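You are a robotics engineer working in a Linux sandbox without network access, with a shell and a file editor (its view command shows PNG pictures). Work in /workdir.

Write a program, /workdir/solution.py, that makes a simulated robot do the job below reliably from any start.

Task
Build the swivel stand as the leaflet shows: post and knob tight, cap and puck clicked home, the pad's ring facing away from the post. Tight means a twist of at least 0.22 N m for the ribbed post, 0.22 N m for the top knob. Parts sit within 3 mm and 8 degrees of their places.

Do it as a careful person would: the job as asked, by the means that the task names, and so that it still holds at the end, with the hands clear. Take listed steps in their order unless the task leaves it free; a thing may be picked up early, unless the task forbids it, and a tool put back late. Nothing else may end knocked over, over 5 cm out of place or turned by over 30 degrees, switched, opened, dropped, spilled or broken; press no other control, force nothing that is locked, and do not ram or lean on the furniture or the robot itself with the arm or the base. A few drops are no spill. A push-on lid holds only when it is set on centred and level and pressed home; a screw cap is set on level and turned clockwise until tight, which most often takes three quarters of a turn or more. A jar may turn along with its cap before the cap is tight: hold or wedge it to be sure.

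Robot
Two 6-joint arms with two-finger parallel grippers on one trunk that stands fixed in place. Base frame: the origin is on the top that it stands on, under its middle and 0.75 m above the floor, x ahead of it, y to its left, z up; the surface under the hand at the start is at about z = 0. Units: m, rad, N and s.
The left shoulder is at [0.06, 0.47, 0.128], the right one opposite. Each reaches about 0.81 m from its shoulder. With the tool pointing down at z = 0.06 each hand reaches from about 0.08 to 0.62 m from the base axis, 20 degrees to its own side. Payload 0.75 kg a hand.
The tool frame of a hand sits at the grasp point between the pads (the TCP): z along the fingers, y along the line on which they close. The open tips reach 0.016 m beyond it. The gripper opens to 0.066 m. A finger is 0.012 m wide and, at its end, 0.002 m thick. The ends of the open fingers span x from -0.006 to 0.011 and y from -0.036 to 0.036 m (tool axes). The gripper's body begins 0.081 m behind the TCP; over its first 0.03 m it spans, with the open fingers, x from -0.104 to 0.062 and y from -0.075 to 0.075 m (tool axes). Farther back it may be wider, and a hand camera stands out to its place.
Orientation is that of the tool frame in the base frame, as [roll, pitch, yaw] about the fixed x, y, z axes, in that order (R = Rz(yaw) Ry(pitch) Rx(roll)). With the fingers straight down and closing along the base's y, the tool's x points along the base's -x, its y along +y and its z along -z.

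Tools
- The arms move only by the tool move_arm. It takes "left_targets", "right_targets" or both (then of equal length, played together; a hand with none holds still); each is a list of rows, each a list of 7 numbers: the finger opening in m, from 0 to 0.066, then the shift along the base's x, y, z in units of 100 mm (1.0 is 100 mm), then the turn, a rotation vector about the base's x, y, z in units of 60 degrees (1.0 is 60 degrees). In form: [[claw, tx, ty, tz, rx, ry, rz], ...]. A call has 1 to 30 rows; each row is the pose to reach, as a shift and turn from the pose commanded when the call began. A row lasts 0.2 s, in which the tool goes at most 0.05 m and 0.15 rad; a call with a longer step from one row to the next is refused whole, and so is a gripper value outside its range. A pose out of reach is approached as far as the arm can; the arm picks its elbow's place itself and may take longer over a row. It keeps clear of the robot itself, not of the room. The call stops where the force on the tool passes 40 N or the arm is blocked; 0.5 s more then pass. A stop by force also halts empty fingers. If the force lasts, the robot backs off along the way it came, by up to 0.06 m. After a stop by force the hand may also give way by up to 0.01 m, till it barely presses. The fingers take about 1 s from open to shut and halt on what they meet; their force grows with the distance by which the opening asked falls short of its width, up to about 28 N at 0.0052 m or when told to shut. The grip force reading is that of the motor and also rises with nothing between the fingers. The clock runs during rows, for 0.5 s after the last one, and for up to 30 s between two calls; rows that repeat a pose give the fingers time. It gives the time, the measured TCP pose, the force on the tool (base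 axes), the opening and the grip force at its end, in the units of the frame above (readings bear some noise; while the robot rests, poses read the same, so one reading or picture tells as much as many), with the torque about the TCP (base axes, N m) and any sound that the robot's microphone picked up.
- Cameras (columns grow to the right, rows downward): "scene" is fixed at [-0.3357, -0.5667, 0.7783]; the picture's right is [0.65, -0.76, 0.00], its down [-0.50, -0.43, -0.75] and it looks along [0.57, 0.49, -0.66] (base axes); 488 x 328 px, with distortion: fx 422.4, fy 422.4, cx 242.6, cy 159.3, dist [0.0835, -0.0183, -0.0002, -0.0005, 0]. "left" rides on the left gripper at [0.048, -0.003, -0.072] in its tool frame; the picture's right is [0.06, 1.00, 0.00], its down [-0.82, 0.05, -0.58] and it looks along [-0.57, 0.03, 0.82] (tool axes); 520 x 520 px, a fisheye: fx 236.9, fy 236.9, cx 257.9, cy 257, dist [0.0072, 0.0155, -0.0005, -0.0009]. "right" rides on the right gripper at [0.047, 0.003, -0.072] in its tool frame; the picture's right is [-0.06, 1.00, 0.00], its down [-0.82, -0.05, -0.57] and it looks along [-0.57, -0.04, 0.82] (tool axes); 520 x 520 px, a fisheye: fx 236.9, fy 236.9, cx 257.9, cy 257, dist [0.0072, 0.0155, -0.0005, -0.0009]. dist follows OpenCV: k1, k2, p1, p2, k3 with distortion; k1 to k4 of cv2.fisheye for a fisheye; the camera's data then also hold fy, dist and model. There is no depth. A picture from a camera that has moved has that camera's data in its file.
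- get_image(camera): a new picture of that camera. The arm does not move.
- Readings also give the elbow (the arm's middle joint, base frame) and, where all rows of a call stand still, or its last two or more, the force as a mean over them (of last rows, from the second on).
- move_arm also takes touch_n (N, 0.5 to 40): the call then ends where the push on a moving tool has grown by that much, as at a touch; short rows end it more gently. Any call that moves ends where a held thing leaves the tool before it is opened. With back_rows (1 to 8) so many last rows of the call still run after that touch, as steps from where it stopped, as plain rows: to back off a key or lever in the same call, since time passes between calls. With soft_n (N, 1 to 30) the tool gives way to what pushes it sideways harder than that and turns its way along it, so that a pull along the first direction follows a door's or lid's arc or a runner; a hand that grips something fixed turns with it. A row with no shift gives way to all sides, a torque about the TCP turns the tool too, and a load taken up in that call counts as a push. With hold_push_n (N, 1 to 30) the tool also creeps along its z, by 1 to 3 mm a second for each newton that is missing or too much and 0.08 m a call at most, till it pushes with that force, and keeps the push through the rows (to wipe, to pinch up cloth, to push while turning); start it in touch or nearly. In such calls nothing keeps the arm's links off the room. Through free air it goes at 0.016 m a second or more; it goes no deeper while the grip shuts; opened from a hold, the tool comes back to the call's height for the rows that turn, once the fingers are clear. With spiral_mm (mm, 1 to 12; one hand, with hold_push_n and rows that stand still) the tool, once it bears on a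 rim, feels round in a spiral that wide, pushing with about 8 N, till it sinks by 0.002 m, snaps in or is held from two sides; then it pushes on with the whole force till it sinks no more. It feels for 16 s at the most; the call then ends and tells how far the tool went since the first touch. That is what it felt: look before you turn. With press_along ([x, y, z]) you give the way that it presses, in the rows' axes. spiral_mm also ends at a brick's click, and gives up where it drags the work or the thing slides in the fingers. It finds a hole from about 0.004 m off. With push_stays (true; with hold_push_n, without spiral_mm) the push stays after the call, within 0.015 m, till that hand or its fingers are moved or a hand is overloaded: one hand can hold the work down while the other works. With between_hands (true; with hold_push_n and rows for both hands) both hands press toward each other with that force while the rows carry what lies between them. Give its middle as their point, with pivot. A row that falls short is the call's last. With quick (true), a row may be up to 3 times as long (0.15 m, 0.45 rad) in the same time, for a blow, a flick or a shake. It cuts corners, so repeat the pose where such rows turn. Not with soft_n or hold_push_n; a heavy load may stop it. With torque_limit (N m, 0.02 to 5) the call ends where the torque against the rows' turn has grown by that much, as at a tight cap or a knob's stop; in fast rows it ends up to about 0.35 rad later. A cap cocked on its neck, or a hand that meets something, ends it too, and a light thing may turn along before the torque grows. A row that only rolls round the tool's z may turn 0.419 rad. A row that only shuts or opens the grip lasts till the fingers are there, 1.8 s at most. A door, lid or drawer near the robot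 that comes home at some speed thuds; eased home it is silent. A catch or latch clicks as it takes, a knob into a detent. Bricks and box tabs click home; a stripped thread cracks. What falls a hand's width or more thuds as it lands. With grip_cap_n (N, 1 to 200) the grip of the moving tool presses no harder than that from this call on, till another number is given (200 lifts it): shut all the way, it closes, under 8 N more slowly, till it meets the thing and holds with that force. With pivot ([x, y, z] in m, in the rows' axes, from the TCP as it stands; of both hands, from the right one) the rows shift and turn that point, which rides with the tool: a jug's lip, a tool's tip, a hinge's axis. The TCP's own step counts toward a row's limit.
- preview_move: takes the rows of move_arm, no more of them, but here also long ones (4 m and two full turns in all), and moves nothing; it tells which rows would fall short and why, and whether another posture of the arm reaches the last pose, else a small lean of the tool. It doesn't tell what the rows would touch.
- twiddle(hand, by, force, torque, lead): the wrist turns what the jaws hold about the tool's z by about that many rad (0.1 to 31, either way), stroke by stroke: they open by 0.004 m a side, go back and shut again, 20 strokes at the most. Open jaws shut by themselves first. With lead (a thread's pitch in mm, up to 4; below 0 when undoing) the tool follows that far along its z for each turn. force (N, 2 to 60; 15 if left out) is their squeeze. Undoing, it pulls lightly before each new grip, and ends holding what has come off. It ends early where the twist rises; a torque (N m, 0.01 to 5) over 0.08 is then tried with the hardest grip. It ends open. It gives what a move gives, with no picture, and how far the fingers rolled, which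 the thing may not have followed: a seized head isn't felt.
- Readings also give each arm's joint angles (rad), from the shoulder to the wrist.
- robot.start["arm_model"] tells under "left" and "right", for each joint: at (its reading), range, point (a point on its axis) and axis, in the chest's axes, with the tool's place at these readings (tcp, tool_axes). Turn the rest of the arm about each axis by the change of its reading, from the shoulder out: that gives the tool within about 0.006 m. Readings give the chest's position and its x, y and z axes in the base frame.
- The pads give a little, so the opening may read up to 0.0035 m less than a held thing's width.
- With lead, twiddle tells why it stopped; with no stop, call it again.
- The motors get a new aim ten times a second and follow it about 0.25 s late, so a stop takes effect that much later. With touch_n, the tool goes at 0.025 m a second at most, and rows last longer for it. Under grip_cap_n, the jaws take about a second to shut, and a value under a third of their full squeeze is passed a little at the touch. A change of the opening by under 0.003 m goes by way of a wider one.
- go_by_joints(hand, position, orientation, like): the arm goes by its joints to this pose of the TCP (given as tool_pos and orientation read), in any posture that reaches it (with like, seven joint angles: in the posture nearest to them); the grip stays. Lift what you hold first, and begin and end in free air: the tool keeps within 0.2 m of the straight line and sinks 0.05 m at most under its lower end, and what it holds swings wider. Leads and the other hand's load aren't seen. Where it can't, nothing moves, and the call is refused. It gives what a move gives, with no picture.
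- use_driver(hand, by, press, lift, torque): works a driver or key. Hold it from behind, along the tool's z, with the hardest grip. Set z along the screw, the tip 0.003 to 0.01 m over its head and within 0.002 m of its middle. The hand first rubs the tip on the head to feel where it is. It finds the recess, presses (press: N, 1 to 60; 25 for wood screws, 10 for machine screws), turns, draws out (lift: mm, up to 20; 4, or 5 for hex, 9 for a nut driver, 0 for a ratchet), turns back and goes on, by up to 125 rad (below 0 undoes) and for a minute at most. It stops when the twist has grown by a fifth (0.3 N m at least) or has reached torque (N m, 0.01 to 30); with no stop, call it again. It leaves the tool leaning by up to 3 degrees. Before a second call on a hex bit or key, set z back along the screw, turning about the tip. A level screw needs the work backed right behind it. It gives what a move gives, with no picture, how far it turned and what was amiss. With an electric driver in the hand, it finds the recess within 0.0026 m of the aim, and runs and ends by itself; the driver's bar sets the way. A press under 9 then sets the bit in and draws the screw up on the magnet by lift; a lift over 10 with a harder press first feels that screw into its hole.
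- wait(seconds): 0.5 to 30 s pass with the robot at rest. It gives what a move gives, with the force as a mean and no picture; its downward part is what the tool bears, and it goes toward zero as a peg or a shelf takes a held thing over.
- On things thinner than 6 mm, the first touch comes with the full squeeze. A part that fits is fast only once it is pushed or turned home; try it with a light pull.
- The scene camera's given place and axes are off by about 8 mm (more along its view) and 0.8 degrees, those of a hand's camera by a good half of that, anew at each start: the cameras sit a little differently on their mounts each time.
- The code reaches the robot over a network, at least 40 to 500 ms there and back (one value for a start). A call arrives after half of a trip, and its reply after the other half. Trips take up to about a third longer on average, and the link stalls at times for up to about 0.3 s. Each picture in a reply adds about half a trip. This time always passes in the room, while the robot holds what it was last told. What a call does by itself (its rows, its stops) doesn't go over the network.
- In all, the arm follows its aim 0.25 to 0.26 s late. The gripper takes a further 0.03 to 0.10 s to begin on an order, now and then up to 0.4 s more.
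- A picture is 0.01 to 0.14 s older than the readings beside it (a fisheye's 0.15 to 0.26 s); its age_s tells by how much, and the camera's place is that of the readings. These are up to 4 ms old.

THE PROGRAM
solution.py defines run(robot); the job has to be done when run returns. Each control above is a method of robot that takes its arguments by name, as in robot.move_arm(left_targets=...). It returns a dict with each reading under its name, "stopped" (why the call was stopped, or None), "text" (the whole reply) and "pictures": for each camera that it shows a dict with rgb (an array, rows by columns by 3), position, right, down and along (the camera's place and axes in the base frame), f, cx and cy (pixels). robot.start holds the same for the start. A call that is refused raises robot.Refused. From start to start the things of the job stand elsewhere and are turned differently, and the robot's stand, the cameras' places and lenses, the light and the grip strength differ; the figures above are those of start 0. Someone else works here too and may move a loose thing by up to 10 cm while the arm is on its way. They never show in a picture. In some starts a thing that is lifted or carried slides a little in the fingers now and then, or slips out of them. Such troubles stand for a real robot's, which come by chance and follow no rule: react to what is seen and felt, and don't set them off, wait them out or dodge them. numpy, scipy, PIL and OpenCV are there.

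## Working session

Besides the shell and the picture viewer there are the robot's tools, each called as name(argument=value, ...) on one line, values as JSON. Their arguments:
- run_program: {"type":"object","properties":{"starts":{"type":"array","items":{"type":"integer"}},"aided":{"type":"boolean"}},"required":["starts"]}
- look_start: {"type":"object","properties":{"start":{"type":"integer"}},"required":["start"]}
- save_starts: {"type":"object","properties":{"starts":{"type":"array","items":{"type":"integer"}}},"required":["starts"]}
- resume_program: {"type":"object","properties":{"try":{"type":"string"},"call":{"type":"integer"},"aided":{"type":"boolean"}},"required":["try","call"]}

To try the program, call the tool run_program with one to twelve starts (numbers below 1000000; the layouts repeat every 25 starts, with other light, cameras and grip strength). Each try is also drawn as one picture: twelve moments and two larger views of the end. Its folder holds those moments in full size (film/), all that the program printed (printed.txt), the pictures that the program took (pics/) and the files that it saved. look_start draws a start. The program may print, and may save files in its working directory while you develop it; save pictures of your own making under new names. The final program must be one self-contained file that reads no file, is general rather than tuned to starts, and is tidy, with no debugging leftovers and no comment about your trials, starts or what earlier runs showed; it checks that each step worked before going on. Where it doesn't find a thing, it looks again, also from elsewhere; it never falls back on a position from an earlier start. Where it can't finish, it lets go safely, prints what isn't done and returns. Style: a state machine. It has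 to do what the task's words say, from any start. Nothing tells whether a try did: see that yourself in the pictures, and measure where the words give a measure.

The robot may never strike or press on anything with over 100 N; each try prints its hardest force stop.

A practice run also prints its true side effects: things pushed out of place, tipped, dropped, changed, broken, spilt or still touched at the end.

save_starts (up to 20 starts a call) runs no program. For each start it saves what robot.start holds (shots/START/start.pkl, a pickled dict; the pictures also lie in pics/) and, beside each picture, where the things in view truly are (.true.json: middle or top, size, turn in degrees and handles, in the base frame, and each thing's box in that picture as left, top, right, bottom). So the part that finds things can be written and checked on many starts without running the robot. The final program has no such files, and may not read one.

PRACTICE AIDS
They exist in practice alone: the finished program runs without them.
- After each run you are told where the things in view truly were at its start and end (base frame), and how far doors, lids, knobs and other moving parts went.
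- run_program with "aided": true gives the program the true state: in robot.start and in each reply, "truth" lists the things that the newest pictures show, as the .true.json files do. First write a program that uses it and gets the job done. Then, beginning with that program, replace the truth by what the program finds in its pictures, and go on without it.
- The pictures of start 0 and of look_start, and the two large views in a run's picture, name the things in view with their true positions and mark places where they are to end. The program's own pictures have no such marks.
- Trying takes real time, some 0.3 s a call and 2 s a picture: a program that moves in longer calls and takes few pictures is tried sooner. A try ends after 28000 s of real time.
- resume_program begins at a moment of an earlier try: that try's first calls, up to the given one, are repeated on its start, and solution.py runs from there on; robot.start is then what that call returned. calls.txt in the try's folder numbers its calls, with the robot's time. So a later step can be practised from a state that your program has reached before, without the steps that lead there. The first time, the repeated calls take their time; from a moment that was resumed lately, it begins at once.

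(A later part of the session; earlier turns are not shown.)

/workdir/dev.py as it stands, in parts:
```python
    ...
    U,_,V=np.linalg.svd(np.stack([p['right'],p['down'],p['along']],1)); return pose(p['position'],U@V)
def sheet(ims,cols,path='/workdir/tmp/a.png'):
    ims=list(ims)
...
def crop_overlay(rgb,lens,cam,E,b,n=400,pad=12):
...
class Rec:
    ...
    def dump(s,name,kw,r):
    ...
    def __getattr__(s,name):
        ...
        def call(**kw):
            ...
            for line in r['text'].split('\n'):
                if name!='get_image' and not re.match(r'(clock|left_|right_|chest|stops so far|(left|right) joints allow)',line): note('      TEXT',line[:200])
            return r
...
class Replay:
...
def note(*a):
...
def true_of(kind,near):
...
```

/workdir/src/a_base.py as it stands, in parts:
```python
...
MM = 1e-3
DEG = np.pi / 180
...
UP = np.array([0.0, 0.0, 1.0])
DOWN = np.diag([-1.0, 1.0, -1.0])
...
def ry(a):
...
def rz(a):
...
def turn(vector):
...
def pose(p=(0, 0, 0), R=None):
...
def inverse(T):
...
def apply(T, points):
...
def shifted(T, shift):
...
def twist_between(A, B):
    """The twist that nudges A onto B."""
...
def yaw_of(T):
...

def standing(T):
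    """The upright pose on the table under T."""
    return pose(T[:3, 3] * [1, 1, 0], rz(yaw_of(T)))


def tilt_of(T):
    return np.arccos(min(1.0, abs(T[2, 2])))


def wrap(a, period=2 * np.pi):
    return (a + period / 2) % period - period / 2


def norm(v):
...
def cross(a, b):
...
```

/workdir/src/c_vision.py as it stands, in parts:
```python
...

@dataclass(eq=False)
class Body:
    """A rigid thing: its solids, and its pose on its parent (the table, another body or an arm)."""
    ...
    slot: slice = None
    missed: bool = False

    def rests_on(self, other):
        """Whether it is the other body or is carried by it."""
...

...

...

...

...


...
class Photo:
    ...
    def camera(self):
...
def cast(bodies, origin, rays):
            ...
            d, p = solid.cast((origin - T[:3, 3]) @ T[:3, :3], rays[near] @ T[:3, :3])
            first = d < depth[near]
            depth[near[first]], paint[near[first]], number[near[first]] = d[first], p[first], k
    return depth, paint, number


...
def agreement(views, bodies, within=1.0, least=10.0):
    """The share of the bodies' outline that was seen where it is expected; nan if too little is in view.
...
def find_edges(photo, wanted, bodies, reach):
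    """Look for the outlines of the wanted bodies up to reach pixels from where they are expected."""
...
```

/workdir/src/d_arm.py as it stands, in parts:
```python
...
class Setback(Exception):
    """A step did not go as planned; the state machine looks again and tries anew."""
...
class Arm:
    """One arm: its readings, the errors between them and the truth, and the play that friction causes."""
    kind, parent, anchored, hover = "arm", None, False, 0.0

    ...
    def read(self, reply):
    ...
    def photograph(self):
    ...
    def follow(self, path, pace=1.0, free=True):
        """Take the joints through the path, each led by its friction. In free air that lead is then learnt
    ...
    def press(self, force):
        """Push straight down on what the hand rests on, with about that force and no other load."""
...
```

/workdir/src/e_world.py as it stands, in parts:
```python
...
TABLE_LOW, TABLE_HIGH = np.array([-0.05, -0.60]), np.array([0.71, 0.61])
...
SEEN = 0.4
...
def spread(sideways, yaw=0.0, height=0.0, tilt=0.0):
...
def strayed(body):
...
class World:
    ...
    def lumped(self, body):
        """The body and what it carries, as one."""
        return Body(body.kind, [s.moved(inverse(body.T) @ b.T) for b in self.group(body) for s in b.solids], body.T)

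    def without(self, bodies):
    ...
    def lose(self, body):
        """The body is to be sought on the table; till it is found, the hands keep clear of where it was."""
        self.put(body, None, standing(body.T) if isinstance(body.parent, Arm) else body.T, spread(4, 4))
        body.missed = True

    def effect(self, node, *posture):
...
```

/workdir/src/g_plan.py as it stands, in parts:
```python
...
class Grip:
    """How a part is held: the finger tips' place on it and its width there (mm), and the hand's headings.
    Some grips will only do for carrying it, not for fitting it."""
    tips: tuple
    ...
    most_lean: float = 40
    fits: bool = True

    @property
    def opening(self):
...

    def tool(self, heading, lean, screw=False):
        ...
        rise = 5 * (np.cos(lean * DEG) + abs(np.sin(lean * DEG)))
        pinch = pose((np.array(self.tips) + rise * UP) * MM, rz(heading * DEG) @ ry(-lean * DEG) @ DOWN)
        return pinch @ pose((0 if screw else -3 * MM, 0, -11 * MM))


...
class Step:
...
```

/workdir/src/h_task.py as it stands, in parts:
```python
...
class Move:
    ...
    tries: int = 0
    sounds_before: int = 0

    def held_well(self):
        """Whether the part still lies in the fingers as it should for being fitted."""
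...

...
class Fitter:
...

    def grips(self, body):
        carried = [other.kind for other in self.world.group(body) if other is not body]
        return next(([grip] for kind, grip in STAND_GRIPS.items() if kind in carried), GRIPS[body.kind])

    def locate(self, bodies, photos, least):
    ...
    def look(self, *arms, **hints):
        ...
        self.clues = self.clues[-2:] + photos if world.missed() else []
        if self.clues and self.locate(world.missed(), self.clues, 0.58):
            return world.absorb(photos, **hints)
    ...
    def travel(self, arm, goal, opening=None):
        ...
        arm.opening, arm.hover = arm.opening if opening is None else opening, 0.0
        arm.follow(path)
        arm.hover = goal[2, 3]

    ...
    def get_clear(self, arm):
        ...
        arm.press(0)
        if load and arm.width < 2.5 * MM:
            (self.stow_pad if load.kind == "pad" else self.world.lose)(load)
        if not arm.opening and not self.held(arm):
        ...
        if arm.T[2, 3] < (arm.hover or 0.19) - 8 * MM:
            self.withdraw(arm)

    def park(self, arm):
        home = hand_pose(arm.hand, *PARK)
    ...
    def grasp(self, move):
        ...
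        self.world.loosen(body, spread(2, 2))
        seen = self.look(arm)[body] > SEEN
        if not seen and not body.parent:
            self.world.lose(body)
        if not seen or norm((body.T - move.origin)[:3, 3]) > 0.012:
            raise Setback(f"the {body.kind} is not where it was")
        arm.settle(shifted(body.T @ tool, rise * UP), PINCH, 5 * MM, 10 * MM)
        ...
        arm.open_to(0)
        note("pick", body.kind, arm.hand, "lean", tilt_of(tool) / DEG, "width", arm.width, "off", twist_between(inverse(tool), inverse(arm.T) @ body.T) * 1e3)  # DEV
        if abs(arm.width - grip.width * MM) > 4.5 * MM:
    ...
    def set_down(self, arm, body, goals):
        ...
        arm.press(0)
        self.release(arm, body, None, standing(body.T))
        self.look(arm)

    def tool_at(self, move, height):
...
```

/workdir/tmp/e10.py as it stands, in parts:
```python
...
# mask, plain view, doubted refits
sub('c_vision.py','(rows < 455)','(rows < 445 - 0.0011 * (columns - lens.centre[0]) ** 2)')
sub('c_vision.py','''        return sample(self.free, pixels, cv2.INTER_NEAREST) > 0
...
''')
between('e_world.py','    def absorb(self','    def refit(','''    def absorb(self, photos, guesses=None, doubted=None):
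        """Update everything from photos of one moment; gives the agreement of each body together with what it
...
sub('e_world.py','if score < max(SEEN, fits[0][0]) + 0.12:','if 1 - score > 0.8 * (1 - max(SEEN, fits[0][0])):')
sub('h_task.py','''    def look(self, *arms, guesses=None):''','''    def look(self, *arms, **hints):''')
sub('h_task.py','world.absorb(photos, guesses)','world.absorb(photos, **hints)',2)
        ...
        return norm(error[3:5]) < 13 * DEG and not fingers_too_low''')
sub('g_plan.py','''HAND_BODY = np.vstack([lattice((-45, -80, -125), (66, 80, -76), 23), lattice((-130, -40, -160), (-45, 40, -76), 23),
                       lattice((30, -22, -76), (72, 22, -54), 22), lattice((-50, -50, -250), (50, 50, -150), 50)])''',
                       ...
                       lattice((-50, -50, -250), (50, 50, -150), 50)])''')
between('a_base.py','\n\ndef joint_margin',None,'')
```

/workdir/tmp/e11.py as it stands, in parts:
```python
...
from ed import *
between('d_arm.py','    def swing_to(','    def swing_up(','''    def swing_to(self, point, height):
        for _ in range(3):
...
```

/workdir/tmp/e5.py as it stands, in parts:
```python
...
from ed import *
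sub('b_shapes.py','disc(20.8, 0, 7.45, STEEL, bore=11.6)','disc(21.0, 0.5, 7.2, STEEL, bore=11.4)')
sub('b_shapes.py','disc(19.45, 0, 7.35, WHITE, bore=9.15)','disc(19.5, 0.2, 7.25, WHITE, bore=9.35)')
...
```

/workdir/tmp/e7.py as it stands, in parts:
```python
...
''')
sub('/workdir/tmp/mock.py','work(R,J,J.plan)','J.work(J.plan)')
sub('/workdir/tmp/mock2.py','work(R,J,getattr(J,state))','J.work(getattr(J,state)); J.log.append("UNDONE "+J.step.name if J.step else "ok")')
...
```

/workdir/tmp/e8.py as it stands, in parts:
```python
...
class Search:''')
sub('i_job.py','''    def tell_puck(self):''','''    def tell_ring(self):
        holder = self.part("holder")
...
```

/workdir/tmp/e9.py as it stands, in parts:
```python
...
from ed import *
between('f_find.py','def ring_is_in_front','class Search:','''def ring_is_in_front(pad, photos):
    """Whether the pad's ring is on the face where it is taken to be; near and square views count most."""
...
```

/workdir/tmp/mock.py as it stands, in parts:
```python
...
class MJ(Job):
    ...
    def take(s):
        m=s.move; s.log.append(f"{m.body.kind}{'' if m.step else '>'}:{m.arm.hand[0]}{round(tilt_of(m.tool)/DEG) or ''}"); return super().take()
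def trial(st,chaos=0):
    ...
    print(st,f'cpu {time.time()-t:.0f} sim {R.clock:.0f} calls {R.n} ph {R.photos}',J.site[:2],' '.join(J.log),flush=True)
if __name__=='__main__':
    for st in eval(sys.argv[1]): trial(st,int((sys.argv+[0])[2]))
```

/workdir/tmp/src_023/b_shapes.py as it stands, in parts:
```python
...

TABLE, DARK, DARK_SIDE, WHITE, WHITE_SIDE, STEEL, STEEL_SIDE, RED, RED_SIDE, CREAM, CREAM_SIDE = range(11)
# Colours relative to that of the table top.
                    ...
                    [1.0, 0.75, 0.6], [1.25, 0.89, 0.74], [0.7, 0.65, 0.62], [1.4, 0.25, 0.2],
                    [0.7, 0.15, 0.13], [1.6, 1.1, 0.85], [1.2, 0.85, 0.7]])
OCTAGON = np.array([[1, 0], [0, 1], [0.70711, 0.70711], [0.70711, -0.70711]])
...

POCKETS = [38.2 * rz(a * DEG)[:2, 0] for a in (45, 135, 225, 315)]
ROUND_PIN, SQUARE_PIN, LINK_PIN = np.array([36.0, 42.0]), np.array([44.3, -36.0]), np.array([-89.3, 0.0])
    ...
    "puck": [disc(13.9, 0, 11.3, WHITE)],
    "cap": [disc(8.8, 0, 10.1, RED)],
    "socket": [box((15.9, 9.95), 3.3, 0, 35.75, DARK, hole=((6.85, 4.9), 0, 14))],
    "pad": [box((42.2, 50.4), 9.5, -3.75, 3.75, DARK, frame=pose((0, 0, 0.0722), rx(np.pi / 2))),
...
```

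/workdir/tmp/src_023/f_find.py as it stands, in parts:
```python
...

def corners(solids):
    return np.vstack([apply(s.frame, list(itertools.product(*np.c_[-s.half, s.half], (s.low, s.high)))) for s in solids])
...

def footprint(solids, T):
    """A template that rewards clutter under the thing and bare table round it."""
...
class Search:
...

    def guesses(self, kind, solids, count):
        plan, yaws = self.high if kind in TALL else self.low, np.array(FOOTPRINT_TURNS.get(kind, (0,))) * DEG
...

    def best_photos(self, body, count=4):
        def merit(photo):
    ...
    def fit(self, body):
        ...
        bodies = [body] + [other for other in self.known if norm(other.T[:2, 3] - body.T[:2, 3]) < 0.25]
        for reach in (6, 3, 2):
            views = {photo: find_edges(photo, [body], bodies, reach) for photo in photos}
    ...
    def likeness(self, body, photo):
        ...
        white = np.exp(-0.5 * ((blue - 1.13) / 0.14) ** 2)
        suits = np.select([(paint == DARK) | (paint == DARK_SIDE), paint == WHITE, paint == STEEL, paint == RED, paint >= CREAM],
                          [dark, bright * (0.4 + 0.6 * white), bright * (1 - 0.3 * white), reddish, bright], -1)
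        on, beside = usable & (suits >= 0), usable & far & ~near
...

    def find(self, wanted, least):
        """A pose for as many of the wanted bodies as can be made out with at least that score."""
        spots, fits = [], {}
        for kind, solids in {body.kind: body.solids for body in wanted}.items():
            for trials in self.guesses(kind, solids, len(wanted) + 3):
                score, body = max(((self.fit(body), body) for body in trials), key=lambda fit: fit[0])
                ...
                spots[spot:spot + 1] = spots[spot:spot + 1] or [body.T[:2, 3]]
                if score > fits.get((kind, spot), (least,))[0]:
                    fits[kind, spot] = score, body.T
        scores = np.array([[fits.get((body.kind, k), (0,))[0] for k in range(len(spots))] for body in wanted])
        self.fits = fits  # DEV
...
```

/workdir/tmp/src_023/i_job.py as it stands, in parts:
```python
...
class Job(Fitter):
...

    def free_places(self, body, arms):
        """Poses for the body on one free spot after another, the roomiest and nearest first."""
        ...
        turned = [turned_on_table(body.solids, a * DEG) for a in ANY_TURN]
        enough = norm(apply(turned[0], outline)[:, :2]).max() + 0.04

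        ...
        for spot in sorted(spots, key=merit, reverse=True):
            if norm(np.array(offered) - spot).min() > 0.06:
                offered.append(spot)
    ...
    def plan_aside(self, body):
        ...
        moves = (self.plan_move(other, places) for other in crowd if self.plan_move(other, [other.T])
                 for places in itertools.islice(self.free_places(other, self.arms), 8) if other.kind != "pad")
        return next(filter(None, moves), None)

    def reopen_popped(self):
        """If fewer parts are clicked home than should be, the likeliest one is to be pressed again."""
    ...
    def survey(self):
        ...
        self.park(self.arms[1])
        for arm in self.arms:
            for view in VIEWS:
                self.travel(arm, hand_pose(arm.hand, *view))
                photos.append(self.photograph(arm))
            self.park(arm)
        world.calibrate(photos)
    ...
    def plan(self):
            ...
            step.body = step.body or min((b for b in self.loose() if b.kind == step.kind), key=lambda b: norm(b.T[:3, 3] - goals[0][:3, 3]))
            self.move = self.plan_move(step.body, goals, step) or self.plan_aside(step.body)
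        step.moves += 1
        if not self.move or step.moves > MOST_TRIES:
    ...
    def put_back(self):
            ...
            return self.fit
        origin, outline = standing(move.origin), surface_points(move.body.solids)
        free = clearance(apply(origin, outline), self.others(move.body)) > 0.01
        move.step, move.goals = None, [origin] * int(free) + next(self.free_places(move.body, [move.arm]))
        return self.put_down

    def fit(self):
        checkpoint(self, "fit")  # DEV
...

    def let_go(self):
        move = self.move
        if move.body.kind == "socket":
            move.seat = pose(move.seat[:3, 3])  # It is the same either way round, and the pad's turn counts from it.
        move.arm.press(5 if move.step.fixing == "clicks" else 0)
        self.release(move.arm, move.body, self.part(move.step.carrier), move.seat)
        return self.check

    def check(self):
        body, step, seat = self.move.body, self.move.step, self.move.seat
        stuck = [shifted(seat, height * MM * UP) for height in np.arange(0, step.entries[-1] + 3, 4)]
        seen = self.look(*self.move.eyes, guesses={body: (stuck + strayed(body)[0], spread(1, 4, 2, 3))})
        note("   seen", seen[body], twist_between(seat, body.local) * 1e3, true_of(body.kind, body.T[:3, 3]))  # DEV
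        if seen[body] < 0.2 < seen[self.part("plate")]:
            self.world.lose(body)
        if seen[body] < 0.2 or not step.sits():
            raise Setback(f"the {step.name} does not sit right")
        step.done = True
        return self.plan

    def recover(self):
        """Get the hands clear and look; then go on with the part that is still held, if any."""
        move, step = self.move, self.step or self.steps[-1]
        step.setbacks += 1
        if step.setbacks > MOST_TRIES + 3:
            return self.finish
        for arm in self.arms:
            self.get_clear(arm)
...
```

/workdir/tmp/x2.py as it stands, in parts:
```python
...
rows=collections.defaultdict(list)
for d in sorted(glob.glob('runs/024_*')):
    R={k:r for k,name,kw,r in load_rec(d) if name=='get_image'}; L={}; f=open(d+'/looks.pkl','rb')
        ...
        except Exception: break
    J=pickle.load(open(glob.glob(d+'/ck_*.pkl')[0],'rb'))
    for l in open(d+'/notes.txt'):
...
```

```bash
cd /workdir && cp -r src tmp/src_024 && cat > tmp/e12.py <<'E'
import sys; sys.path.insert(0,'/workdir/tmp')
from ed import *
sub('a_base.py','''def standing(T):
    """The upright pose on the table under T."""
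    return pose(T[:3, 3] * [1, 1, 0], rz(yaw_of(T)))


def tilt_of(T):
    return np.arccos(min(1.0, abs(T[2, 2])))
''','''def tilt_of(T):
    return np.arccos(np.clip(T[2, 2], -1, 1))


def has_toppled(T):
    return tilt_of(T) > 45 * DEG
''')
# shapes
sub('b_shapes.py','''POCKETS = [''','''def hole_below(half, corner):
    """The mouth of a hole in a part's underside, which shows only when the part has toppled."""
    return box((half, half), corner, -0.01, 0.01, BLACK, outlines="foot")


def corners(solids):
    return np.vstack([apply(s.frame, list(itertools.product(*np.c_[-s.half, s.half], (s.low, s.high))))
                      for s in solids])


def on_table(solids, R):
    """The pose in which a thing, turned by R, rests on the table with its middle over the origin."""
    boxes = corners(solids).reshape(-1, 8, 3) @ R.T
    middle = np.average(boxes.mean(1), axis=0, weights=[s.half.prod() * (s.high - s.low) for s in solids])
    return pose(-np.r_[middle[:2], min(0, boxes[..., 2].min())], R)


POCKETS = [''')
sub('b_shapes.py','RED_SIDE, CREAM, CREAM_SIDE = range(11)','RED_SIDE, CREAM, CREAM_SIDE, BLACK = range(12)')
sub('b_shapes.py','[1.2, 0.85, 0.7]])','[1.2, 0.85, 0.7], [0.1, 0.08, 0.07], [0.1, 0.08, 0.07]])')
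sub('b_shapes.py','''"cap": [disc(8.8, 0, 10.1, RED)],''','''"cap": [disc(8.8, 0, 10.1, RED), hole_below(3, 3)],''')
sub('b_shapes.py','''hole=((6.85, 4.9), 0, 14))],''','''hole=((6.85, 4.9), 0, 14)), hole_below(4.8, 0)],''')
open('/workdir/src/b_shapes.py','a').write('''# How a dropped part may come to lie: tilted about y after a turn about z, in degrees.
TOPPLED = dict.fromkeys(("slug", "puck", "trim", "glide", "post"), [(90, 0)]) | {
    "cap": [(90, 0), (180, 0)], "knob": [(88, 0), (180, 0)], "cradle": [(66, 0), (180, 0)],
    "socket": [(90, 0), (90, 90), (180, 0)]}
''')
sub('c_vision.py','''    missed: bool = False
''','''    missed: bool = False
    dropped: bool = False
''')
sub('c_vision.py','''            first = d < depth[near]
''','''            if abs(body.T[2, 2]) < 0.6:
                p = 2 * solid.paint + 1 - p  # A body that lies has its sides lit and its ends in the shade.
            first = d < depth[near]
''')
sub('e_world.py','''        return Body(body.kind, [s.moved(inverse(body.T) @ b.T) for b in self.group(body) for s in b.solids], body.T)
''','''        solids = [solid.moved(inverse(body.T) @ other.T) for other in self.group(body) for solid in other.solids]
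        return Body(body.kind, solids, body.T, dropped=body.dropped)
''')
sub('e_world.py','''        self.put(body, None, standing(body.T) if isinstance(body.parent, Arm) else body.T, spread(4, 4))
        body.missed = True
''','''        fall = body.T[2, 3] if isinstance(body.parent, Arm) else 0
        body.dropped |= bool(body.parent)
        self.put(body, None, shifted(body.T, -fall * UP), spread(4, 4))
        body.missed = True
''')
between('f_find.py','def corners(solids):','def footprint(','')
between('f_find.py','    def guesses(self','    def best_photos','''    def guesses(self, body, count):
        """For each of the spots that look most like the body, the poses in which it may lie there."""
        kind, solids = body.kind, body.solids
        plan, yaws = self.high if kind in TALL else self.low, np.array(FOOTPRINT_TURNS.get(kind, (0,))) * DEG
        matches = np.array([cv2.filter2D(plan, -1, footprint(solids, on_table(solids, rz(yaw))),
                                         borderType=cv2.BORDER_CONSTANT) for yaw in yaws])
        best = matches.max(0)
        for _ in range(count):
            row, column = np.unravel_index(best.argmax(), best.shape)
            if best[row, column] < 0.35:
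                return
            yaw, place = yaws[matches[:, row, column].argmax()], np.r_[TABLE_LOW + CELL * np.array([row, column]), 0]
            yield [shifted(on_table(solids, rz(yaw) @ R), place) for R in attitudes(body)]
            cv2.circle(best, (int(column), int(row)), 10, 0, -1)

''')
sub('f_find.py','''def footprint(''','''def attitudes(body):
    """The turns that a body may have besides the one that its footprint tells."""
    aliases = ALIASES.get("stand" if len(body.solids) > len(SHAPES[body.kind]) else body.kind, (0,))
    rests = [(0, 0)] + (TOPPLED.get(body.kind, []) if body.dropped else [])
    return [rz(yaw * DEG) @ ry(tilt * DEG) @ rz(spin * DEG) for tilt, spin in rests
            for yaw in (range(0, 360, 30) if tilt % 180 else aliases)]


def footprint(''')
sub('f_find.py','''        suits = np.select([(paint == DARK) | (paint == DARK_SIDE), paint == WHITE, paint == STEEL, paint == RED, paint >= CREAM],
''','''        suits = np.select([np.isin(paint, (DARK, DARK_SIDE, BLACK)), paint == WHITE, paint == STEEL, paint == RED, paint >= CREAM],
''')
between('f_find.py','        for kind, solids in {body.kind','        scores = np.array','''        for kind, sought in {body.kind: body for body in wanted}.items():
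            for poses in self.guesses(sought, len(wanted) + 3):
                trials = [Body(kind, sought.solids, T) for T in poses]
                # Between poses that look alike, the way up that it last had decides.
                scores = [self.fit(trial) + 0.01 * trial.T[:3, 2] @ sought.T[:3, 2] for trial in trials]
                self.trials += zip(scores, trials)  # DEV
                T = trials[np.argmax(scores)].T
                spot = next((k for k, p in enumerate(spots) if norm(p - T[:2, 3]) < 0.02), len(spots))
                spots[spot:spot + 1] = spots[spot:spot + 1] or [T[:2, 3]]
                if max(scores) > fits.get((kind, spot), (least,))[0]:
                    fits[kind, spot] = max(scores), T
''')
sub('f_find.py','''        spots, fits = [], {}
''','''        spots, fits = [], {}
        self.trials = []  # DEV
''')
# grips
sub('g_plan.py','''    Some grips will only do for carrying it, not for fitting it."""''','''    Some grips will only do for carrying it, not for fitting it. Axes tell which way is up on a toppled part."""''')
sub('g_plan.py','''    fits: bool = True
''','''    fits: bool = True
    axes: np.ndarray = None
''')
sub('g_plan.py','''        pinch = pose((np.array(self.tips) + rise * UP) * MM, rz(heading * DEG) @ ry(-lean * DEG) @ DOWN)
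        return pinch @ pose((0 if screw else -3 * MM, 0, -11 * MM))
''','''        pinch = pose(rise * MM * UP, rz(heading * DEG) @ ry(-lean * DEG) @ DOWN)
        return pose(np.array(self.tips) * MM, self.axes) @ pinch @ pose((0 if screw else -3 * MM, 0, -11 * MM))
''')
sub('g_plan.py','''@dataclass(eq=False)
class Step:''','''def hinge_of(T):
    """Which of its own axes a toppled part has tilted about."""
    return np.eye(3)[0 if abs(T[2, 1]) > 0.7 else 1]


def toppled_grip(body):
    """A grip along the hinge, far enough from the end on which the part stands before or after it is tipped."""
    solid, up, hinge = body.solids[0], body.T[2, :3], hinge_of(body.T)
    middle, top = (solid.low + solid.high) / 2 / MM, body.corners[:, 2].max() / MM
    pinch = min(middle, top - 9) if up[2] < -0.5 else max(middle, 9)
    return Grip(pinch * UP - 7 * up, 2 * solid.half @ hinge[:2] / MM, (0, 180), fits=False,
                axes=np.c_[cross(hinge, up), hinge, up])


def tipped_up(solids, T):
    """The pose T of a toppled part, tilted back by as much as a hand can turn it."""
    R = T[:3, :3] @ turn(-hinge_of(T) * min(tilt_of(T), 80 * DEG))
    return shifted(on_table(solids, R), (T - on_table(solids, T[:3, :3]))[:3, 3])


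@dataclass(eq=False)
class Step:''')
sub('h_task.py','''    def grips(self, body):
''','''    def grips(self, body):
        if has_toppled(body.T):
            return [toppled_grip(body)]
''')
sub('h_task.py','self.clues, 0.58)','self.clues, 0.68)')
sub('h_task.py','''        seen = self.look(arm)[body] > SEEN
        if not seen and not body.parent:
            self.world.lose(body)
        if not seen or norm((body.T - move.origin)[:3, 3]) > 0.012:
''','''        if body.dropped and not body.parent:
            self.world.lose(body)  # It is sought anew from close by, to be sure which way up it is.
        seen = self.look(arm)[body] > SEEN
        if not seen and not body.parent:
            self.world.lose(body)
        moved = twist_between(move.origin, body.T)
        if not seen or norm(moved[:3]) > 0.012 or norm(moved[3:]) > 25 * DEG:
''')
sub('h_task.py','"lean", tilt_of(tool) / DEG','"lean", 180 - tilt_of(arm.T) / DEG')
sub('h_task.py','''        self.release(arm, body, None, standing(body.T))
        self.look(arm)
''','''        self.release(arm, body, None, shifted(goal, (body.T - goal)[:3, 3] * [1, 1, 0]))
        if body.dropped:
            self.world.lose(body)
        self.look(arm)
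''')
sub('h_task.py','''        if load and arm.width < 2.5 * MM:
''','''        if load and arm.width < 0.75 * arm.load_width:
''')
sub('h_task.py','''        self.withdraw(arm)
        seen = self.look(arm)
''','''        arm.load_width = arm.width
        self.withdraw(arm)
        seen = self.look(arm)
''')
sub('d_arm.py','kind, parent, anchored, hover = "arm", None, False, 0.0','kind, parent, anchored, hover, load_width = "arm", None, False, 0.0, 0.0')
sub('h_task.py','''        arm.follow(path)
''','''        arm.follow(path, pace=0.6 if self.held(arm) else 1.0)
''')
sub('h_task.py','''    sounds_before: int = 0
''','''    sounds_before: int = 0
    slipped: bool = False
''')
between('i_job.py','    def free_places(','        enough = ','''    def free_places(self, body, arms, lying):
        """Poses for the body on one free spot after another, the roomiest and nearest first. They are upright
        unless it had toppled where it was lying."""
        others = self.others(body) + [Body("site", [disc(110, 0, 20, DARK)], pose(self.site))]
        outline, start = surface_points(body.solids), body.T[:3, 3]
        rest = lying[:3, :3] if has_toppled(lying) else np.eye(3)
        turned = [on_table(body.solids, rz(a * DEG) @ rest) for a in ANY_TURN]
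''')
sub('i_job.py','''            if norm(np.array(offered) - spot).min() > 0.06:''','''            if len(offered) <= 8 and norm(np.array(offered) - spot).min() > 0.06:''')
sub('i_job.py','''itertools.islice(self.free_places(other, self.arms), 8) if''','''self.free_places(other, self.arms, other.T) if''')
sub('i_job.py','''    def reopen_popped(''','''    def plan_righting(self, body):
        """A move that tips a toppled part up, or else one that lays it so that the next move can."""
        spots = list(self.free_places(body, self.arms, body.T))
        tipped = ([tipped_up(body.solids, T) for T in places] for places in spots)
        handy = ([T for T in places if self.plan_move(replace(body, local=T), [tipped_up(body.solids, T)])]
                 for places in spots)
        return next(filter(None, (self.plan_move(body, goals) for goals in itertools.chain(tipped, handy))), None)

    def reopen_popped(''')
sub('i_job.py','''            self.move = self.plan_move(step.body, goals, step) or self.plan_aside(step.body)
''','''            move = self.plan_righting(step.body) if has_toppled(step.body.T) else self.plan_move(step.body, goals, step)
            self.move = move or self.plan_aside(step.body)
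''')
between('i_job.py','        origin, outline = standing(','        return self.put_down\n\n    def fit','''        free = clearance(apply(move.origin, surface_points(move.body.solids)), self.others(move.body)) > 0.01
        places = next(self.free_places(move.body, [move.arm], move.origin))
        move.step, move.goals = None, [move.origin] + places if free else places
''')
between('i_job.py','    def let_go(','    def recover(','''    def let_go(self):
        move, carrier = self.move, self.part(self.move.step.carrier)
        if move.body.kind == "socket":
            move.seat = pose(move.seat[:3, 3])  # It is the same either way round, and the pad's turn counts from it.
        if move.slipped:
            self.world.put(move.body, carrier, move.seat, spread(1, 4, 2, 3))
        else:
            move.arm.press(5 if move.step.fixing == "clicks" else 0)
            self.release(move.arm, move.body, carrier, move.seat)
        return self.check

    def check(self):
        """Look whether the part sits. One that has slipped may well be elsewhere, so it has to show plainly."""
        move = self.move
        body, step, least = move.body, move.step, 0.55 if move.slipped else 0.2
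        stuck = [shifted(move.seat, height * MM * UP) for height in np.arange(0, step.entries[-1] + 3, 4)]
        seen = self.look(*move.eyes, guesses={body: (stuck + strayed(body)[0], spread(1, 4, 2, 3))},
                         doubted=body if move.slipped else None)
        note("   seen", seen[body], twist_between(move.seat, body.local) * 1e3, true_of(body.kind, body.T[:3, 3]))  # DEV
        if seen[body] < least and seen[self.part("plate")] > 0.2:
            self.world.lose(body)
        if seen[body] < least or not step.sits():
            raise Setback(f"the {step.name} does not sit right")
        step.done = step.fixing == "rests" or not move.slipped
        return self.plan

''')
sub('i_job.py','''        for arm in self.arms:
            self.get_clear(arm)
        if not self.world.bodies:
            return self.survey
''','''        over_seat = move and move.step and move.eyes and self.held(move.arm) and norm(self.offset(move)[:2]) < 8 * MM
        for arm in self.arms:
            self.get_clear(arm)
        if not self.world.bodies:
            return self.survey
        if over_seat and not self.held(move.arm):
            move.slipped = True
            return self.let_go
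''')
sub('/workdir/tmp/mock.py',"{round(tilt_of(m.tool)/DEG) or ''}","{round(180-tilt_of(m.origin@m.tool)/DEG) or ''}")
E
python tmp/e12.py && grep -n "standing\|turned_on_table" src/*.py tmp/mock*.py dev.py; cat >> dev.py <<'E'
def standing(T): return pose(T[:3,3]*[1,1,0],rz(yaw_of(T)))
E
grep -a EXP runs/024_start101/notes.txt | cut -c1-120; tail -3 runs/024_start101/notes.txt | cut -c1-100
```

```text
tmp/mock.py:73:        if b.kind=='pad': h=Body('holder',SHAPES['holder'],None); W.put(h,None,standing(b.T),spread(1)); W.put(b,h,pose(7*MM*UP),spread(1))
[56] EXP cap 0 (None, None, None, None)
[59] EXP side cap
[62] EXP side cap
[79] EXP puck 0 (None, None, None, None)
[82] EXP side puck
[85] EXP side puck
[102] EXP knob 0 ([0.251, -0.257, 0.019], [-0.006, 0.043], -10.0, 86)
[105] EXP side knob
[108] EXP side knob
[126] EXP socket 90 ([0.407, -0.156, 0.01], [0.0, 0.02], 16.0, 90)
[129] EXP side socket
[132] EXP side socket
[133] EXP no move cradle
[151] EXP post 0 ([0.159, 0.235, 0.02], [-0.008, 0.047], -16.0, 90)
[154] EXP side post
[157] EXP side post
[174] EXP trim 0 ([0.332, 0.28, 0.004], [0.0, 0.008], 71.0, 0)
[177] EXP side trim
[180] EXP side trim
[197] EXP slug 0 ([0.311, 0.157, 0.014], [-0.005, 0.033], 119.0, 90)
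[200] EXP side slug
[203] EXP side slug
[203] EXP side slug
[227]       refit cradle 0.563 0.912 [ 3.33  0.48  0.    0.    0.   -0.69]
[238] CHECKPOINT end
```

```bash
cd /workdir && export OPENBLAS_NUM_THREADS=1 && cat > tmp/x3.py <<'E'
import sys; sys.path.insert(0,'/workdir')
import dev
from dev import *
from multiprocessing import Pool
dev.note=lambda *a: None
def photo_at(J,R,n):
    arm=J.arms[R.L[n][2]['camera']=='right']; k=max(j for j in range(n) if R.L[j][1]!='get_image')
    for a in J.arms: a.robot=R; a.drift[:]=0; a.read(R.L[k][3])
    R.n=n-1; return J.photograph(arm)
def show(S,T0):
    good=[(s,b) for s,b in S.trials if norm(apply(b.T,b.corners[:8].mean(0))-apply(T0,b.corners[:8].mean(0)))<.02]
    far=max([s for s,b in S.trials if (s,b) not in good],default=0)
    cls={}
    for s,b in good:
        t=round(tilt_of(b.T)/DEG); d=b.T[:3,2]@T0[:3,2]
        k='U' if t==0 else 'D' if t==180 else ('L' if d>.75 else 'R' if d<-.6 else 'x')+('n' if b.kind=='socket' and abs(b.T[2,1])<.7 else '')
        cls[k]=max(cls.get(k,0),s)
    return ' '.join(f'{k}{v*100:.0f}' for k,v in sorted(cls.items(),key=lambda x:-x[1])[:3])+(f' far{far*100:.0f}' if far>.5 else '')
def run(d):
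    R=Replay(d); J=pickle.load(open(glob.glob(d+'/ck_*.pkl')[0],'rb')); W=J.world; ev={}; out=[]
    for b in W.bodies: b.solids=SHAPES[b.kind]; b.__dict__.pop('corners',None); b.missed=False
    for l in open(d+'/notes.txt'):
        if 'EXP' in l and 'no move' not in l: ev.setdefault(l.split()[3 if 'side' in l else 2],[]).append(int(l.split(']')[0][1:]))
    last=[n for n,nm,*_ in R.L if nm=='get_image'][-16:]; O=[photo_at(J,R,n) for n in last]
    for kind,ns in ev.items():
        if len(sys.argv)>1 and kind not in sys.argv[1]: continue
        b=J.part(kind); b.dropped=True; T0=b.T.copy(); res=[]; t=time.time()
        near=sorted(O,key=lambda p:norm(apply(p.camera@inverse(p.arm.mount),(-0.08,0,0.2))-T0[:3,3]))
        P=[photo_at(J,R,n) for n in ns]
        for photos in [P[:1],near[:1],near[:3],P]:
            S=Search(W.without([b]),photos); w=W.lumped(b); w.local=pose(w.T[:3,3],np.zeros((3,3))); S.find([w],.6); res.append(show(S,T0))
        out.append(f'{kind:7}{d[-3:]} '+' | '.join(f'{r:18}' for r in res)+f' {time.time()-t:.0f}s')
    return out
if __name__=='__main__':
    exec(os.environ.get('X',''))
    print('\n'.join(sorted(sum(Pool(2).map(run,sorted(glob.glob('runs/024_*')),1),[]))))
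E
time python tmp/x3.py
```

```text
cap    101 U72 x56 R54        | R89 L79 U72        | U84 L78 R77        | L76 R70 U69        2s
cap    102 L78 x71 U68        | R95 L89 U85        | R91 L90 U82        | L84 R77 U70        2s
cradle 104 L100 x85 U72 far66 | L96 x90 U87 far81  | L96 x81 U78 far71  | L87 U61 R59 far56  2s
knob   101 R60 D54 x52 far58  | L93 R86 D82        | L92 R82 D80        | L85 R80 D65        2s
knob   102                    | R88 L83 D72        | L88 R86 x67 far79  |                    2s
knob   104                    | L92 R82 D72 far66  | L86 R85 D72 far65  | L78 R71 x63 far68  2s
post   101 U49 L46 x44 far53  | R71 x53 U49 far55  | R69 x56 L53 far61  | U49 L42 R41        3s
post   102 R59 x58 L56 far64  | L68 x68 R66 far62  | L61 U59 x56 far71  | U54 R51 L48 far50  3s
post   104 R58 x52 U49        | L79 R64 x54        | L76 R60 x52        | R52 x47 U46        2s
puck   101 R41 L38 U20        | L86 R86 U67        | R84 L83 U59        | R81 L81 x61        2s
puck   102 U52 R40 L39        | L91 R91 U59        | R91 L91 U57        | U43 x37 L36        1s
puck   104 L81 R79 x54        | R94 L94 U53        | L90 R90 U49        |                    2s
slug   101                    | R70 L70 x54 far50  | L73 R71 x46        |                    1s
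slug   102                    | L84 R82 x59 far56  | L63 R60 x51 far66  |                    1s
slug   104 U45 R45 x43        | L66 R66 x46        | R72 L72 U43 far63  | R48 x45 L35        1s
socket 101 x61 xn48 L47 far56 | Rn90 Ln89 U84 far79 | R68 L67 x66 far56  | x64 L57 R55        6s
socket 104 x60 L49 R47 far63  | Ln86 Rn86 x77 far53 | R98 L98 x84        | x65 R64 L63        5s
trim   101 L28 x24 R23 far93  | R51 L51 x49 far98  | x44 R42 L42 far97  | R25 x25 L19 far84  1s
trim   102 x26 L22 R20 far95  | R49 L46 x44 far91  | R44 L42 x39 far90  | x26 R25 L23 far83  2s
trim   104                    |                    |                    |                    1s
real	0m26.529s
user	0m42.923s
sys	0m0.736s
```

```bash
cd /workdir && export OPENBLAS_NUM_THREADS=1 && cat > tmp/x4.py <<'E'
import sys; sys.path.insert(0,'/workdir/tmp')
from x3 import *
REST={'cap':(90,0),'puck':(90,0),'knob':(88,0),'socket':(90,90),'cradle':(66,0),'post':(90,0),'slug':(90,0),'trim':(90,0)}
def setup(d):
    R=Replay(d); J=pickle.load(open(glob.glob(d+'/ck_*.pkl')[0],'rb')); W=J.world; ev={}
    for b in W.bodies: b.solids=SHAPES[b.kind]; b.__dict__.pop('corners',None); b.missed=False
    for l in open(d+'/notes.txt'):
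        if 'EXP' in l and 'no move' not in l: ev.setdefault(l.split()[3 if 'side' in l else 2],[]).append(int(l.split(']')[0][1:]))
    return R,J,W,ev,[n for n,nm,*_ in R.L if nm=='get_image'][-16:]
if __name__=='__main__':
  for d in sorted(glob.glob('runs/024_*')):
    R,J,W,ev,last=setup(d)
    for kind,ns in ev.items():
        b=J.part(kind); c=apply(b.T,b.corners.mean(0)); tr=[]
        for n in ns+last:
            T=[t for t in R.L[n][3].get('truth') or [] if NAMES.get(t['name'])==kind and (t['tilt']>40 or kind!='slug')]
            if T:
                x=(tuple(((np.array(T[0]['centre'])-c*[1,1,0])*1e3).round().astype(int).tolist()),T[0]['yaw'],T[0]['tilt'])
                if x not in tr: tr.append(x)
        print(d[-3:],kind,round(np.arctan2(b.T[1,2],b.T[0,2])/DEG),tr[:2],tr[-1:] if len(tr)>2 else '')
E
python tmp/x4.py
```

```text
101 cap 60 [] 
101 puck 45 [] 
101 knob 90 [((-11, 0, 19), -10.0, 86)] 
101 socket 105 [((-8, 10, 10), 16.0, 90)] 
101 post -105 [((-6, 9, 20), -16.0, 90)] 
101 trim -90 [((-9, 20, 4), 71.0, 0)] 
101 slug -150 [((-10, 2, 14), 119.0, 90)] 
102 cap -76 [] 
102 puck -105 [] 
102 knob -15 [((1, -1, 19), -106.0, 86)] 
102 post -46 [((-1, 0, 20), -137.0, 90)] 
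102 trim 135 [((17, -14, 4), 45.0, 0)] 
102 slug 45 [((11, -1, 14), 135.0, 90)] 
104 puck -135 [] 
104 knob 15 [((-7, 5, 19), 93.0, 86)] 
104 socket 120 [((-8, 8, 10), 30.0, 90)] 
104 cradle 120 [((0, -8, 15), 75.0, 65)] 
104 post -105 [((5, 6, 20), -17.0, 90)] 
104 trim 30 [((2, 2, 20), 120.0, 90)] 
104 slug -15 [((-1, 3, 14), 75.0, 90)] 
```

```bash
cd /workdir && export OPENBLAS_NUM_THREADS=1 && cat > tmp/x5.py <<'E'
import sys; sys.path.insert(0,'/workdir/tmp')
from x4 import *
rows={}; TRUE={}
for d in sorted(glob.glob('runs/024_*')):
    R,J,W,ev,last=setup(d); O=[photo_at(J,R,n) for n in last]
    for kind,ns in ev.items():
        b=J.part(kind); P=[photo_at(J,R,n) for n in ns]; yaw=np.arctan2(b.T[1,2],b.T[0,2]); t,s=REST[kind]
        if kind=='trim' and d[-1]!='4': t=0
        if kind=='cradle': yaw+=.6
        c=(b.T-on_table(b.solids,b.T[:3,:3]))[:3,3]*[1,1,0]; S=Search(W.without([b]),O)
        tr=[Body(kind,b.solids,shifted(on_table(b.solids,rz(yaw)@ry(t*DEG)@rz(s*DEG)),c+[x,y,0])) for x in (-.02,-.01,0,.01,.02) for y in (-.02,-.01,0,.01,.02)]
        sc=[S.fit(x) for x in tr]; W.put(b,None,tr[np.argmax(sc)].T,spread(2,3)); ims=[]
        for p in S.best_photos(b,2)+P:
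            W.absorb([p]); E=find_edges(p,[b],W.bodies,2); im=crop_overlay(p.rgb,p.lens,p.camera,E,b,130,8); S1=Search(W.without([b]),[p])
            cv2.putText(im,f'{agreement({p:E},[b],1.5,0):.2f} {S1.likeness(b,p):.2f}',(2,12),0,.45,(0,0,255)); ims.append(im); b.missed=False
        TRUE[d[-3:],kind]=b.T; rows.setdefault(kind,[]).extend((ims+[0*im]*5)[:5])
    pickle.dump(J.world.bodies and [(b.T) for b in W.bodies],open(f'tmp/true_{d[-3:]}.pkl','wb'))
sheet(sum(((r+[0*im]*10)[:10] if k!='trim' else r[5:] for k,r in rows.items()),[]),10)
E
python tmp/x5.py
```

```text
(no output)
```

View /workdir/tmp/a.png

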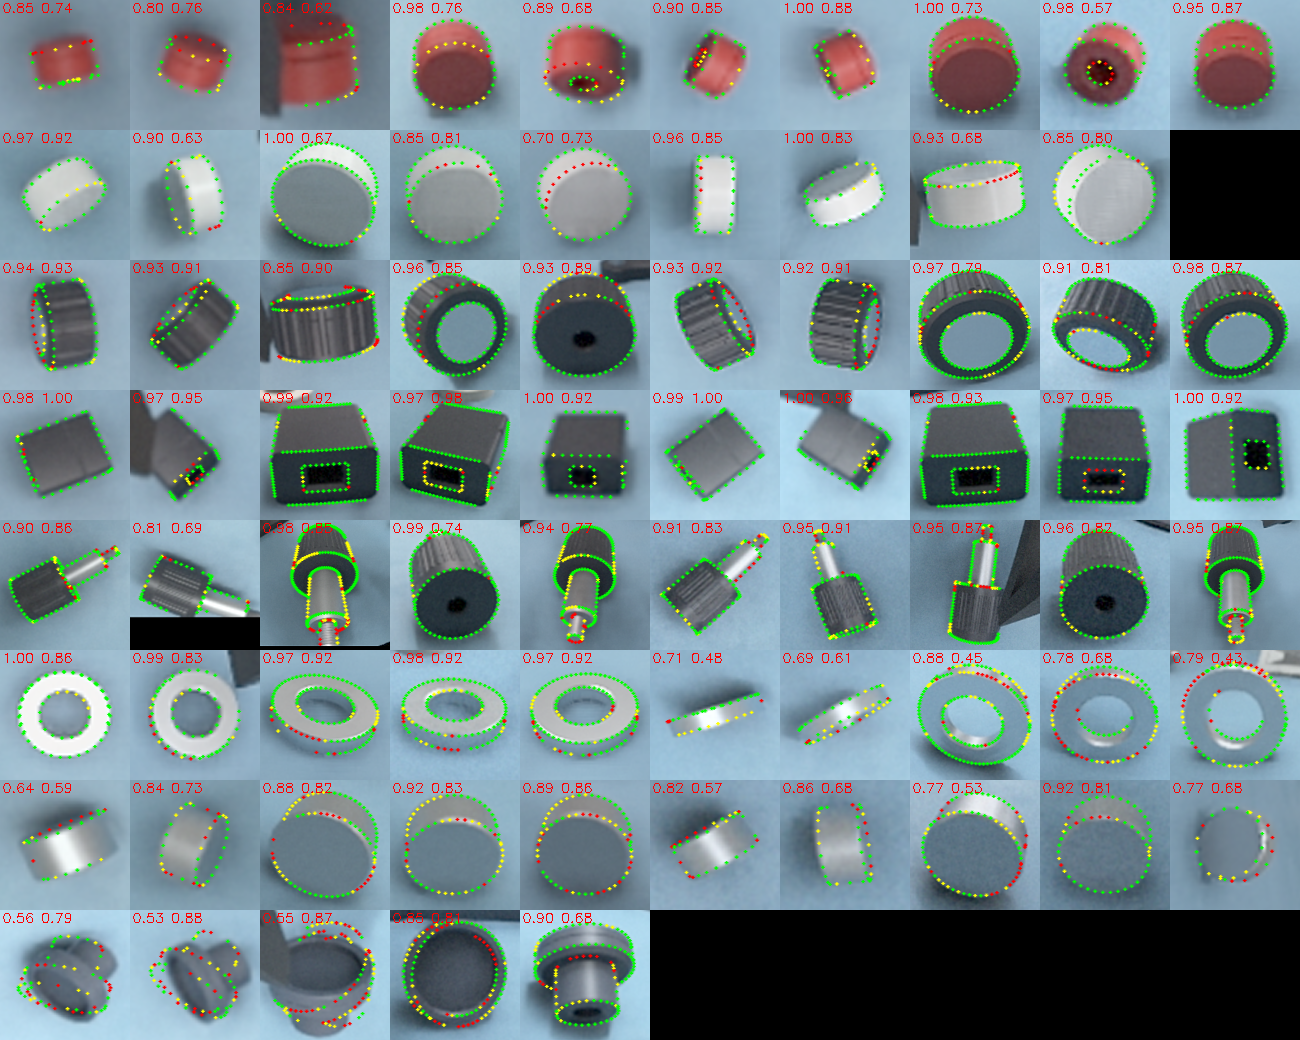

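```bash
cd /workdir && export OPENBLAS_NUM_THREADS=1 && cat > tmp/e13.py <<'E'
import sys; sys.path.insert(0,'/workdir/tmp')
from ed import *
sub('f_find.py','''        """For each of the spots that look most like the body, the poses in which it may lie there."""''','''        """The places and turns at which the clutter looks most like the body's footprint."""''')
sub('f_find.py','''            yaw, place = yaws[matches[:, row, column].argmax()], np.r_[TABLE_LOW + CELL * np.array([row, column]), 0]
            yield [shifted(on_table(solids, rz(yaw) @ R), place) for R in attitudes(body)]
''','''            yield np.r_[TABLE_LOW + CELL * np.array([row, column]), 0], yaws[matches[:, row, column].argmax()]
''')
sub('f_find.py','        for reach in (6, 3, 2):','        for reach in (12, 6, 3, 2) if body.dropped else (6, 3, 2):')
between('f_find.py','            for poses in self.guesses','                spot = next(','''            for place, yaw in self.guesses(sought, len(wanted) + 3):
                score, T = self.best_fit(sought, place, yaw)
''')
sub('f_find.py','''                if max(scores) > fits.get((kind, spot), (least,))[0]:
                    fits[kind, spot] = max(scores), T
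''','''                if score > fits.get((kind, spot), (least,))[0]:
                    fits[kind, spot] = score, T
''')
sub('f_find.py','''    def find(self''','''    def best_fit(self, body, place, yaw):
        """The score and pose of the body's best attitude about a place. Between attitudes that look alike, the
        way up that it last had decides. A dropped body is tried again where the best one has got to."""
        fits = []
        for _ in range(1 + body.dropped):
            for R in attitudes(body):
                trial = replace(body, local=shifted(on_table(body.solids, rz(yaw) @ R), place))
                fits.append((self.fit(trial) + 0.005 * trial.T[:3, 2] @ body.T[:3, 2], trial.T))
                self.trials.append((fits[-1][0], trial))  # DEV
            score, T = max(fits, key=lambda fit: fit[0])
            place = place_of(body.solids, T)
        return score, T

    def find(self''')
sub('b_shapes.py','''POCKETS = [''','''def place_of(solids, T):
    """The point of the table under the middle of a thing at the pose T."""
    return (T - on_table(solids, T[:3, :3]))[:3, 3] * [1, 1, 0]


POCKETS = [''')
sub('g_plan.py','(T - on_table(solids, T[:3, :3]))[:3, 3])','place_of(solids, T))')
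sub('/workdir/tmp/x3.py',"    for l in open(d+'/notes.txt'):","    for b,T in zip(W.bodies,pickle.load(open(f'tmp/true_{d[-3:]}.pkl','rb'))): b.local=b.local if b.parent else T\n    for l in open(d+'/notes.txt'):")
sub('/workdir/tmp/x3.py',"[P[:1],near[:1],near[:3],P]","[P[:1],near[:1],near[1:2],near[:1]+P[1:2],near[:1]+P[1:]]")
E
python tmp/e13.py; time python tmp/x3.py
```

```text
cap    101 L73 U73 R69        | R90 L78 U72        | L91 U90 x80        | R78 L77 x67        | R78 L77 U69        4s
cap    102 L87 U70 R70        | R95 L88 U83        | R95 L94 U84        | R92 L84 x79        | R85 L84 U75        4s
cradle 104 L100 x84 U76       | L97 x87 U87 far88  | L96 x90 U85 far82  | L91 x70 U69 far88  | L85 U67 D67 far88  5s
knob   101 R74 D72 L70 far58  | L92 R88 D86 far52  | L93 R88 D78        | L86 R83 D73 far52  | L88 R81 D70 far58  3s
knob   102                    | L93 R90 D73        | L92 R91 D78 far89  | L88 R85 D72 far85  | L84 R83 D69        3s
knob   104                    | L90 R90 D74 far92  | R81 L76 D66 far66  | L87 R82 D69        | L82 R79 D65 far57  3s
post   101 R53 U51 L47        | L87 R72 x56 far63  | L74 x71 U64        | L88 R61 U54        | L82 R70 U49        6s
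post   102 R63 x62 L56 far67  | L96 R69 x68 far66  | L90 R66 U60 far53  | L93 U65 R61 far66  | L89 R66 U56        6s
post   104 R61 x56 L55        | L87 R75 x57        |                    | L78 R74 x50        | L78 R74 x50        5s
puck   101 R83 L83 x32        | L86 R86 x65        | R81 L81 U48        | L86 R85 x63        | R85 L84 x64        3s
puck   102 L82 R80 U56        | R91 L91 x57        |                    | L80 R80 x57        | L80 R80 x57        2s
puck   104 L82 R81 U47        | R94 L94 U51        | R86 L85 U59        | R75 L73 x47 far50  | L76 R75 x44 far50  4s
slug   101                    | L80 R78 x55        | R71 L71 x53        | R83 L83 x48        |                    3s
slug   102                    | L87 R87 x63 far54  |  far61             | R88 L87 x56 far54  | R84 L84 x52 far54  3s
slug   104 R52 L52 x45        | L69 R68 x47        | R59 L59 x53 far62  | L65 R65 x52        | L61 R60 x50        3s
socket 101 L96 R91 x62 far59  | R100 L100 Ln91 far94 | R96 L96 x93 far88  | L99 R97 x70 far94  | R86 L86 x68 far94  10s
socket 104 L96 R91 U64 far64  | L100 R100 Rn93 far56 | R99 L98 Ln89 far86 | L98 R96 x69        | L98 R97 x70        12s
trim   101 U92 x32            | U98 x55            | U98 x57            | U83 x38            | U87 x32            2s
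trim   102 U95 x33            | U91 x51            | U93 x42            | U93 x41            | U92 x37            3s
trim   104                    |                    |                    |                    |                    1s
real	0m53.951s
user	1m24.516s
sys	0m0.690s
```

```bash
cd /workdir && export OPENBLAS_NUM_THREADS=1 && grep -a "SETBACK\|search\|CHECKP" runs/023_start120/notes.txt | cut -c1-110 | sed -n 5,60p | tr '\n' ';' | sed 's/  */ /g'; echo; grep -a -h " search" runs/02[123]_*/notes.txt | grep -a -v "^\[3[5-9]\]" | grep -a -o "('[a-z]*', [0-9.]*)" | grep -v "0.0)" | tr '\n' ' '
```

```text
[37] CHECKPOINT plan;[45] SETBACK the left arm stopped in row 9 (left hand): the held thing left the tool; the commanded pose is no;[50] search [('plate', 0.97)];[50] CHECKPOINT plan;[65] CHECKPOINT plan;[73] search [];[73] CHECKPOINT fit;[77] search [('cradle', 0.0)];[80] search [('cradle', 0.0)];[85] SETBACK the left arm stopped in row 1 (left hand): the held thing left the tool; the commanded pose is no;[91] search [('slug', 0.0), ('cradle', 0.0)];[91] CHECKPOINT plan;[95] search [('slug', 0.0), ('cradle', 0.93)];[98] search [('slug', 0.0)];[101] search [('slug', 0.0)];[104] search [('slug', 0.0)];[107] search [('slug', 0.0)];[110] search [('slug', 0.0)];[113] search [('slug', 0.0)];[116] search [('slug', 0.0)];[119] search [('slug', 0.0)];[121] search [('slug', 0.0)];[124] search [('slug', 0.59)];[124] CHECKPOINT plan;[139] CHECKPOINT plan;[154] CHECKPOINT plan;[169] CHECKPOINT plan;[183] CHECKPOINT plan;[185] SETBACK the slug is not where it was;[189] CHECKPOINT plan;[191] SETBACK the slug is not where it was;[195] search [('slug', 0.61)];[195] CHECKPOINT plan;[204] SETBACK the right arm stopped in row 8 (right hand): the held thing left the tool; the commanded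 pose is;[210] search [('cap', 0.0)];[210] CHECKPOINT plan;[213] search [('cap', 0.0)];[215] search [('cap', 0.95)];[215] CHECKPOINT plan;[230] CHECKPOINT plan;[245] CHECKPOINT plan;[259] CHECKPOINT plan;[274] CHECKPOINT plan;[274] SETBACK no way;
('socket', 0.6) ('socket', 0.65) ('socket', 0.62) ('plate', 0.82) ('cover', 0.94) ('collar', 0.69) ('collar', 0.91) ('plate', 0.58) ('plate', 0.87) ('plate', 0.78) ('plate', 0.71) ('puck', 0.59) ('plate', 0.6) ('plate', 0.6) ('plate', 0.9) ('pad', 0.59) ('link', 0.63) ('collar', 0.85) ('link', 0.85) ('cradle', 0.72) ('cradle', 0.91) ('link', 0.73) ('plate', 0.75) ('link', 0.83) ('slug', 0.89) ('plate', 0.94) ('puck', 0.77) ('puck', 0.63) ('puck', 0.65) ('puck', 0.58) ('cover', 0.87) ('socket', 0.7) ('glide', 0.77) ('link', 0.85) ('link', 0.85) ('glide', 0.85) ('socket', 0.97) ('link', 0.84) ('link', 0.84) ('glide', 0.88) ('socket', 0.96) ('glide', 0.93) ('link', 0.84) ('link', 0.95) ('collar', 0.63) ('collar', 0.59) ('post', 0.92) ('puck', 0.69) ('puck', 0.66) ('glide', 0.69) ('puck', 0.64) ('puck', 0.62) ('knob', 0.69) ('post', 0.7) ('post', 0.64) ('post', 0.82) ('slug', 0.87) ('slug', 0.91) ('plate', 0.82) ('plate', 0.69) ('cover', 0.66) ('plate', 0.91) ('slug', 0.61) ('slug', 0.6) ('slug', 0.58) ('slug', 0.66) ('slug', 0.7) ('slug', 0.59) ('slug', 0.58) ('slug', 0.6) ('slug', 0.6) ('slug', 0.64) ('plate', 0.97) ('cradle', 0.93) ('slug', 0.59) ('slug', 0.61) ('cap', 0.95) ('glide', 0.93) 
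```

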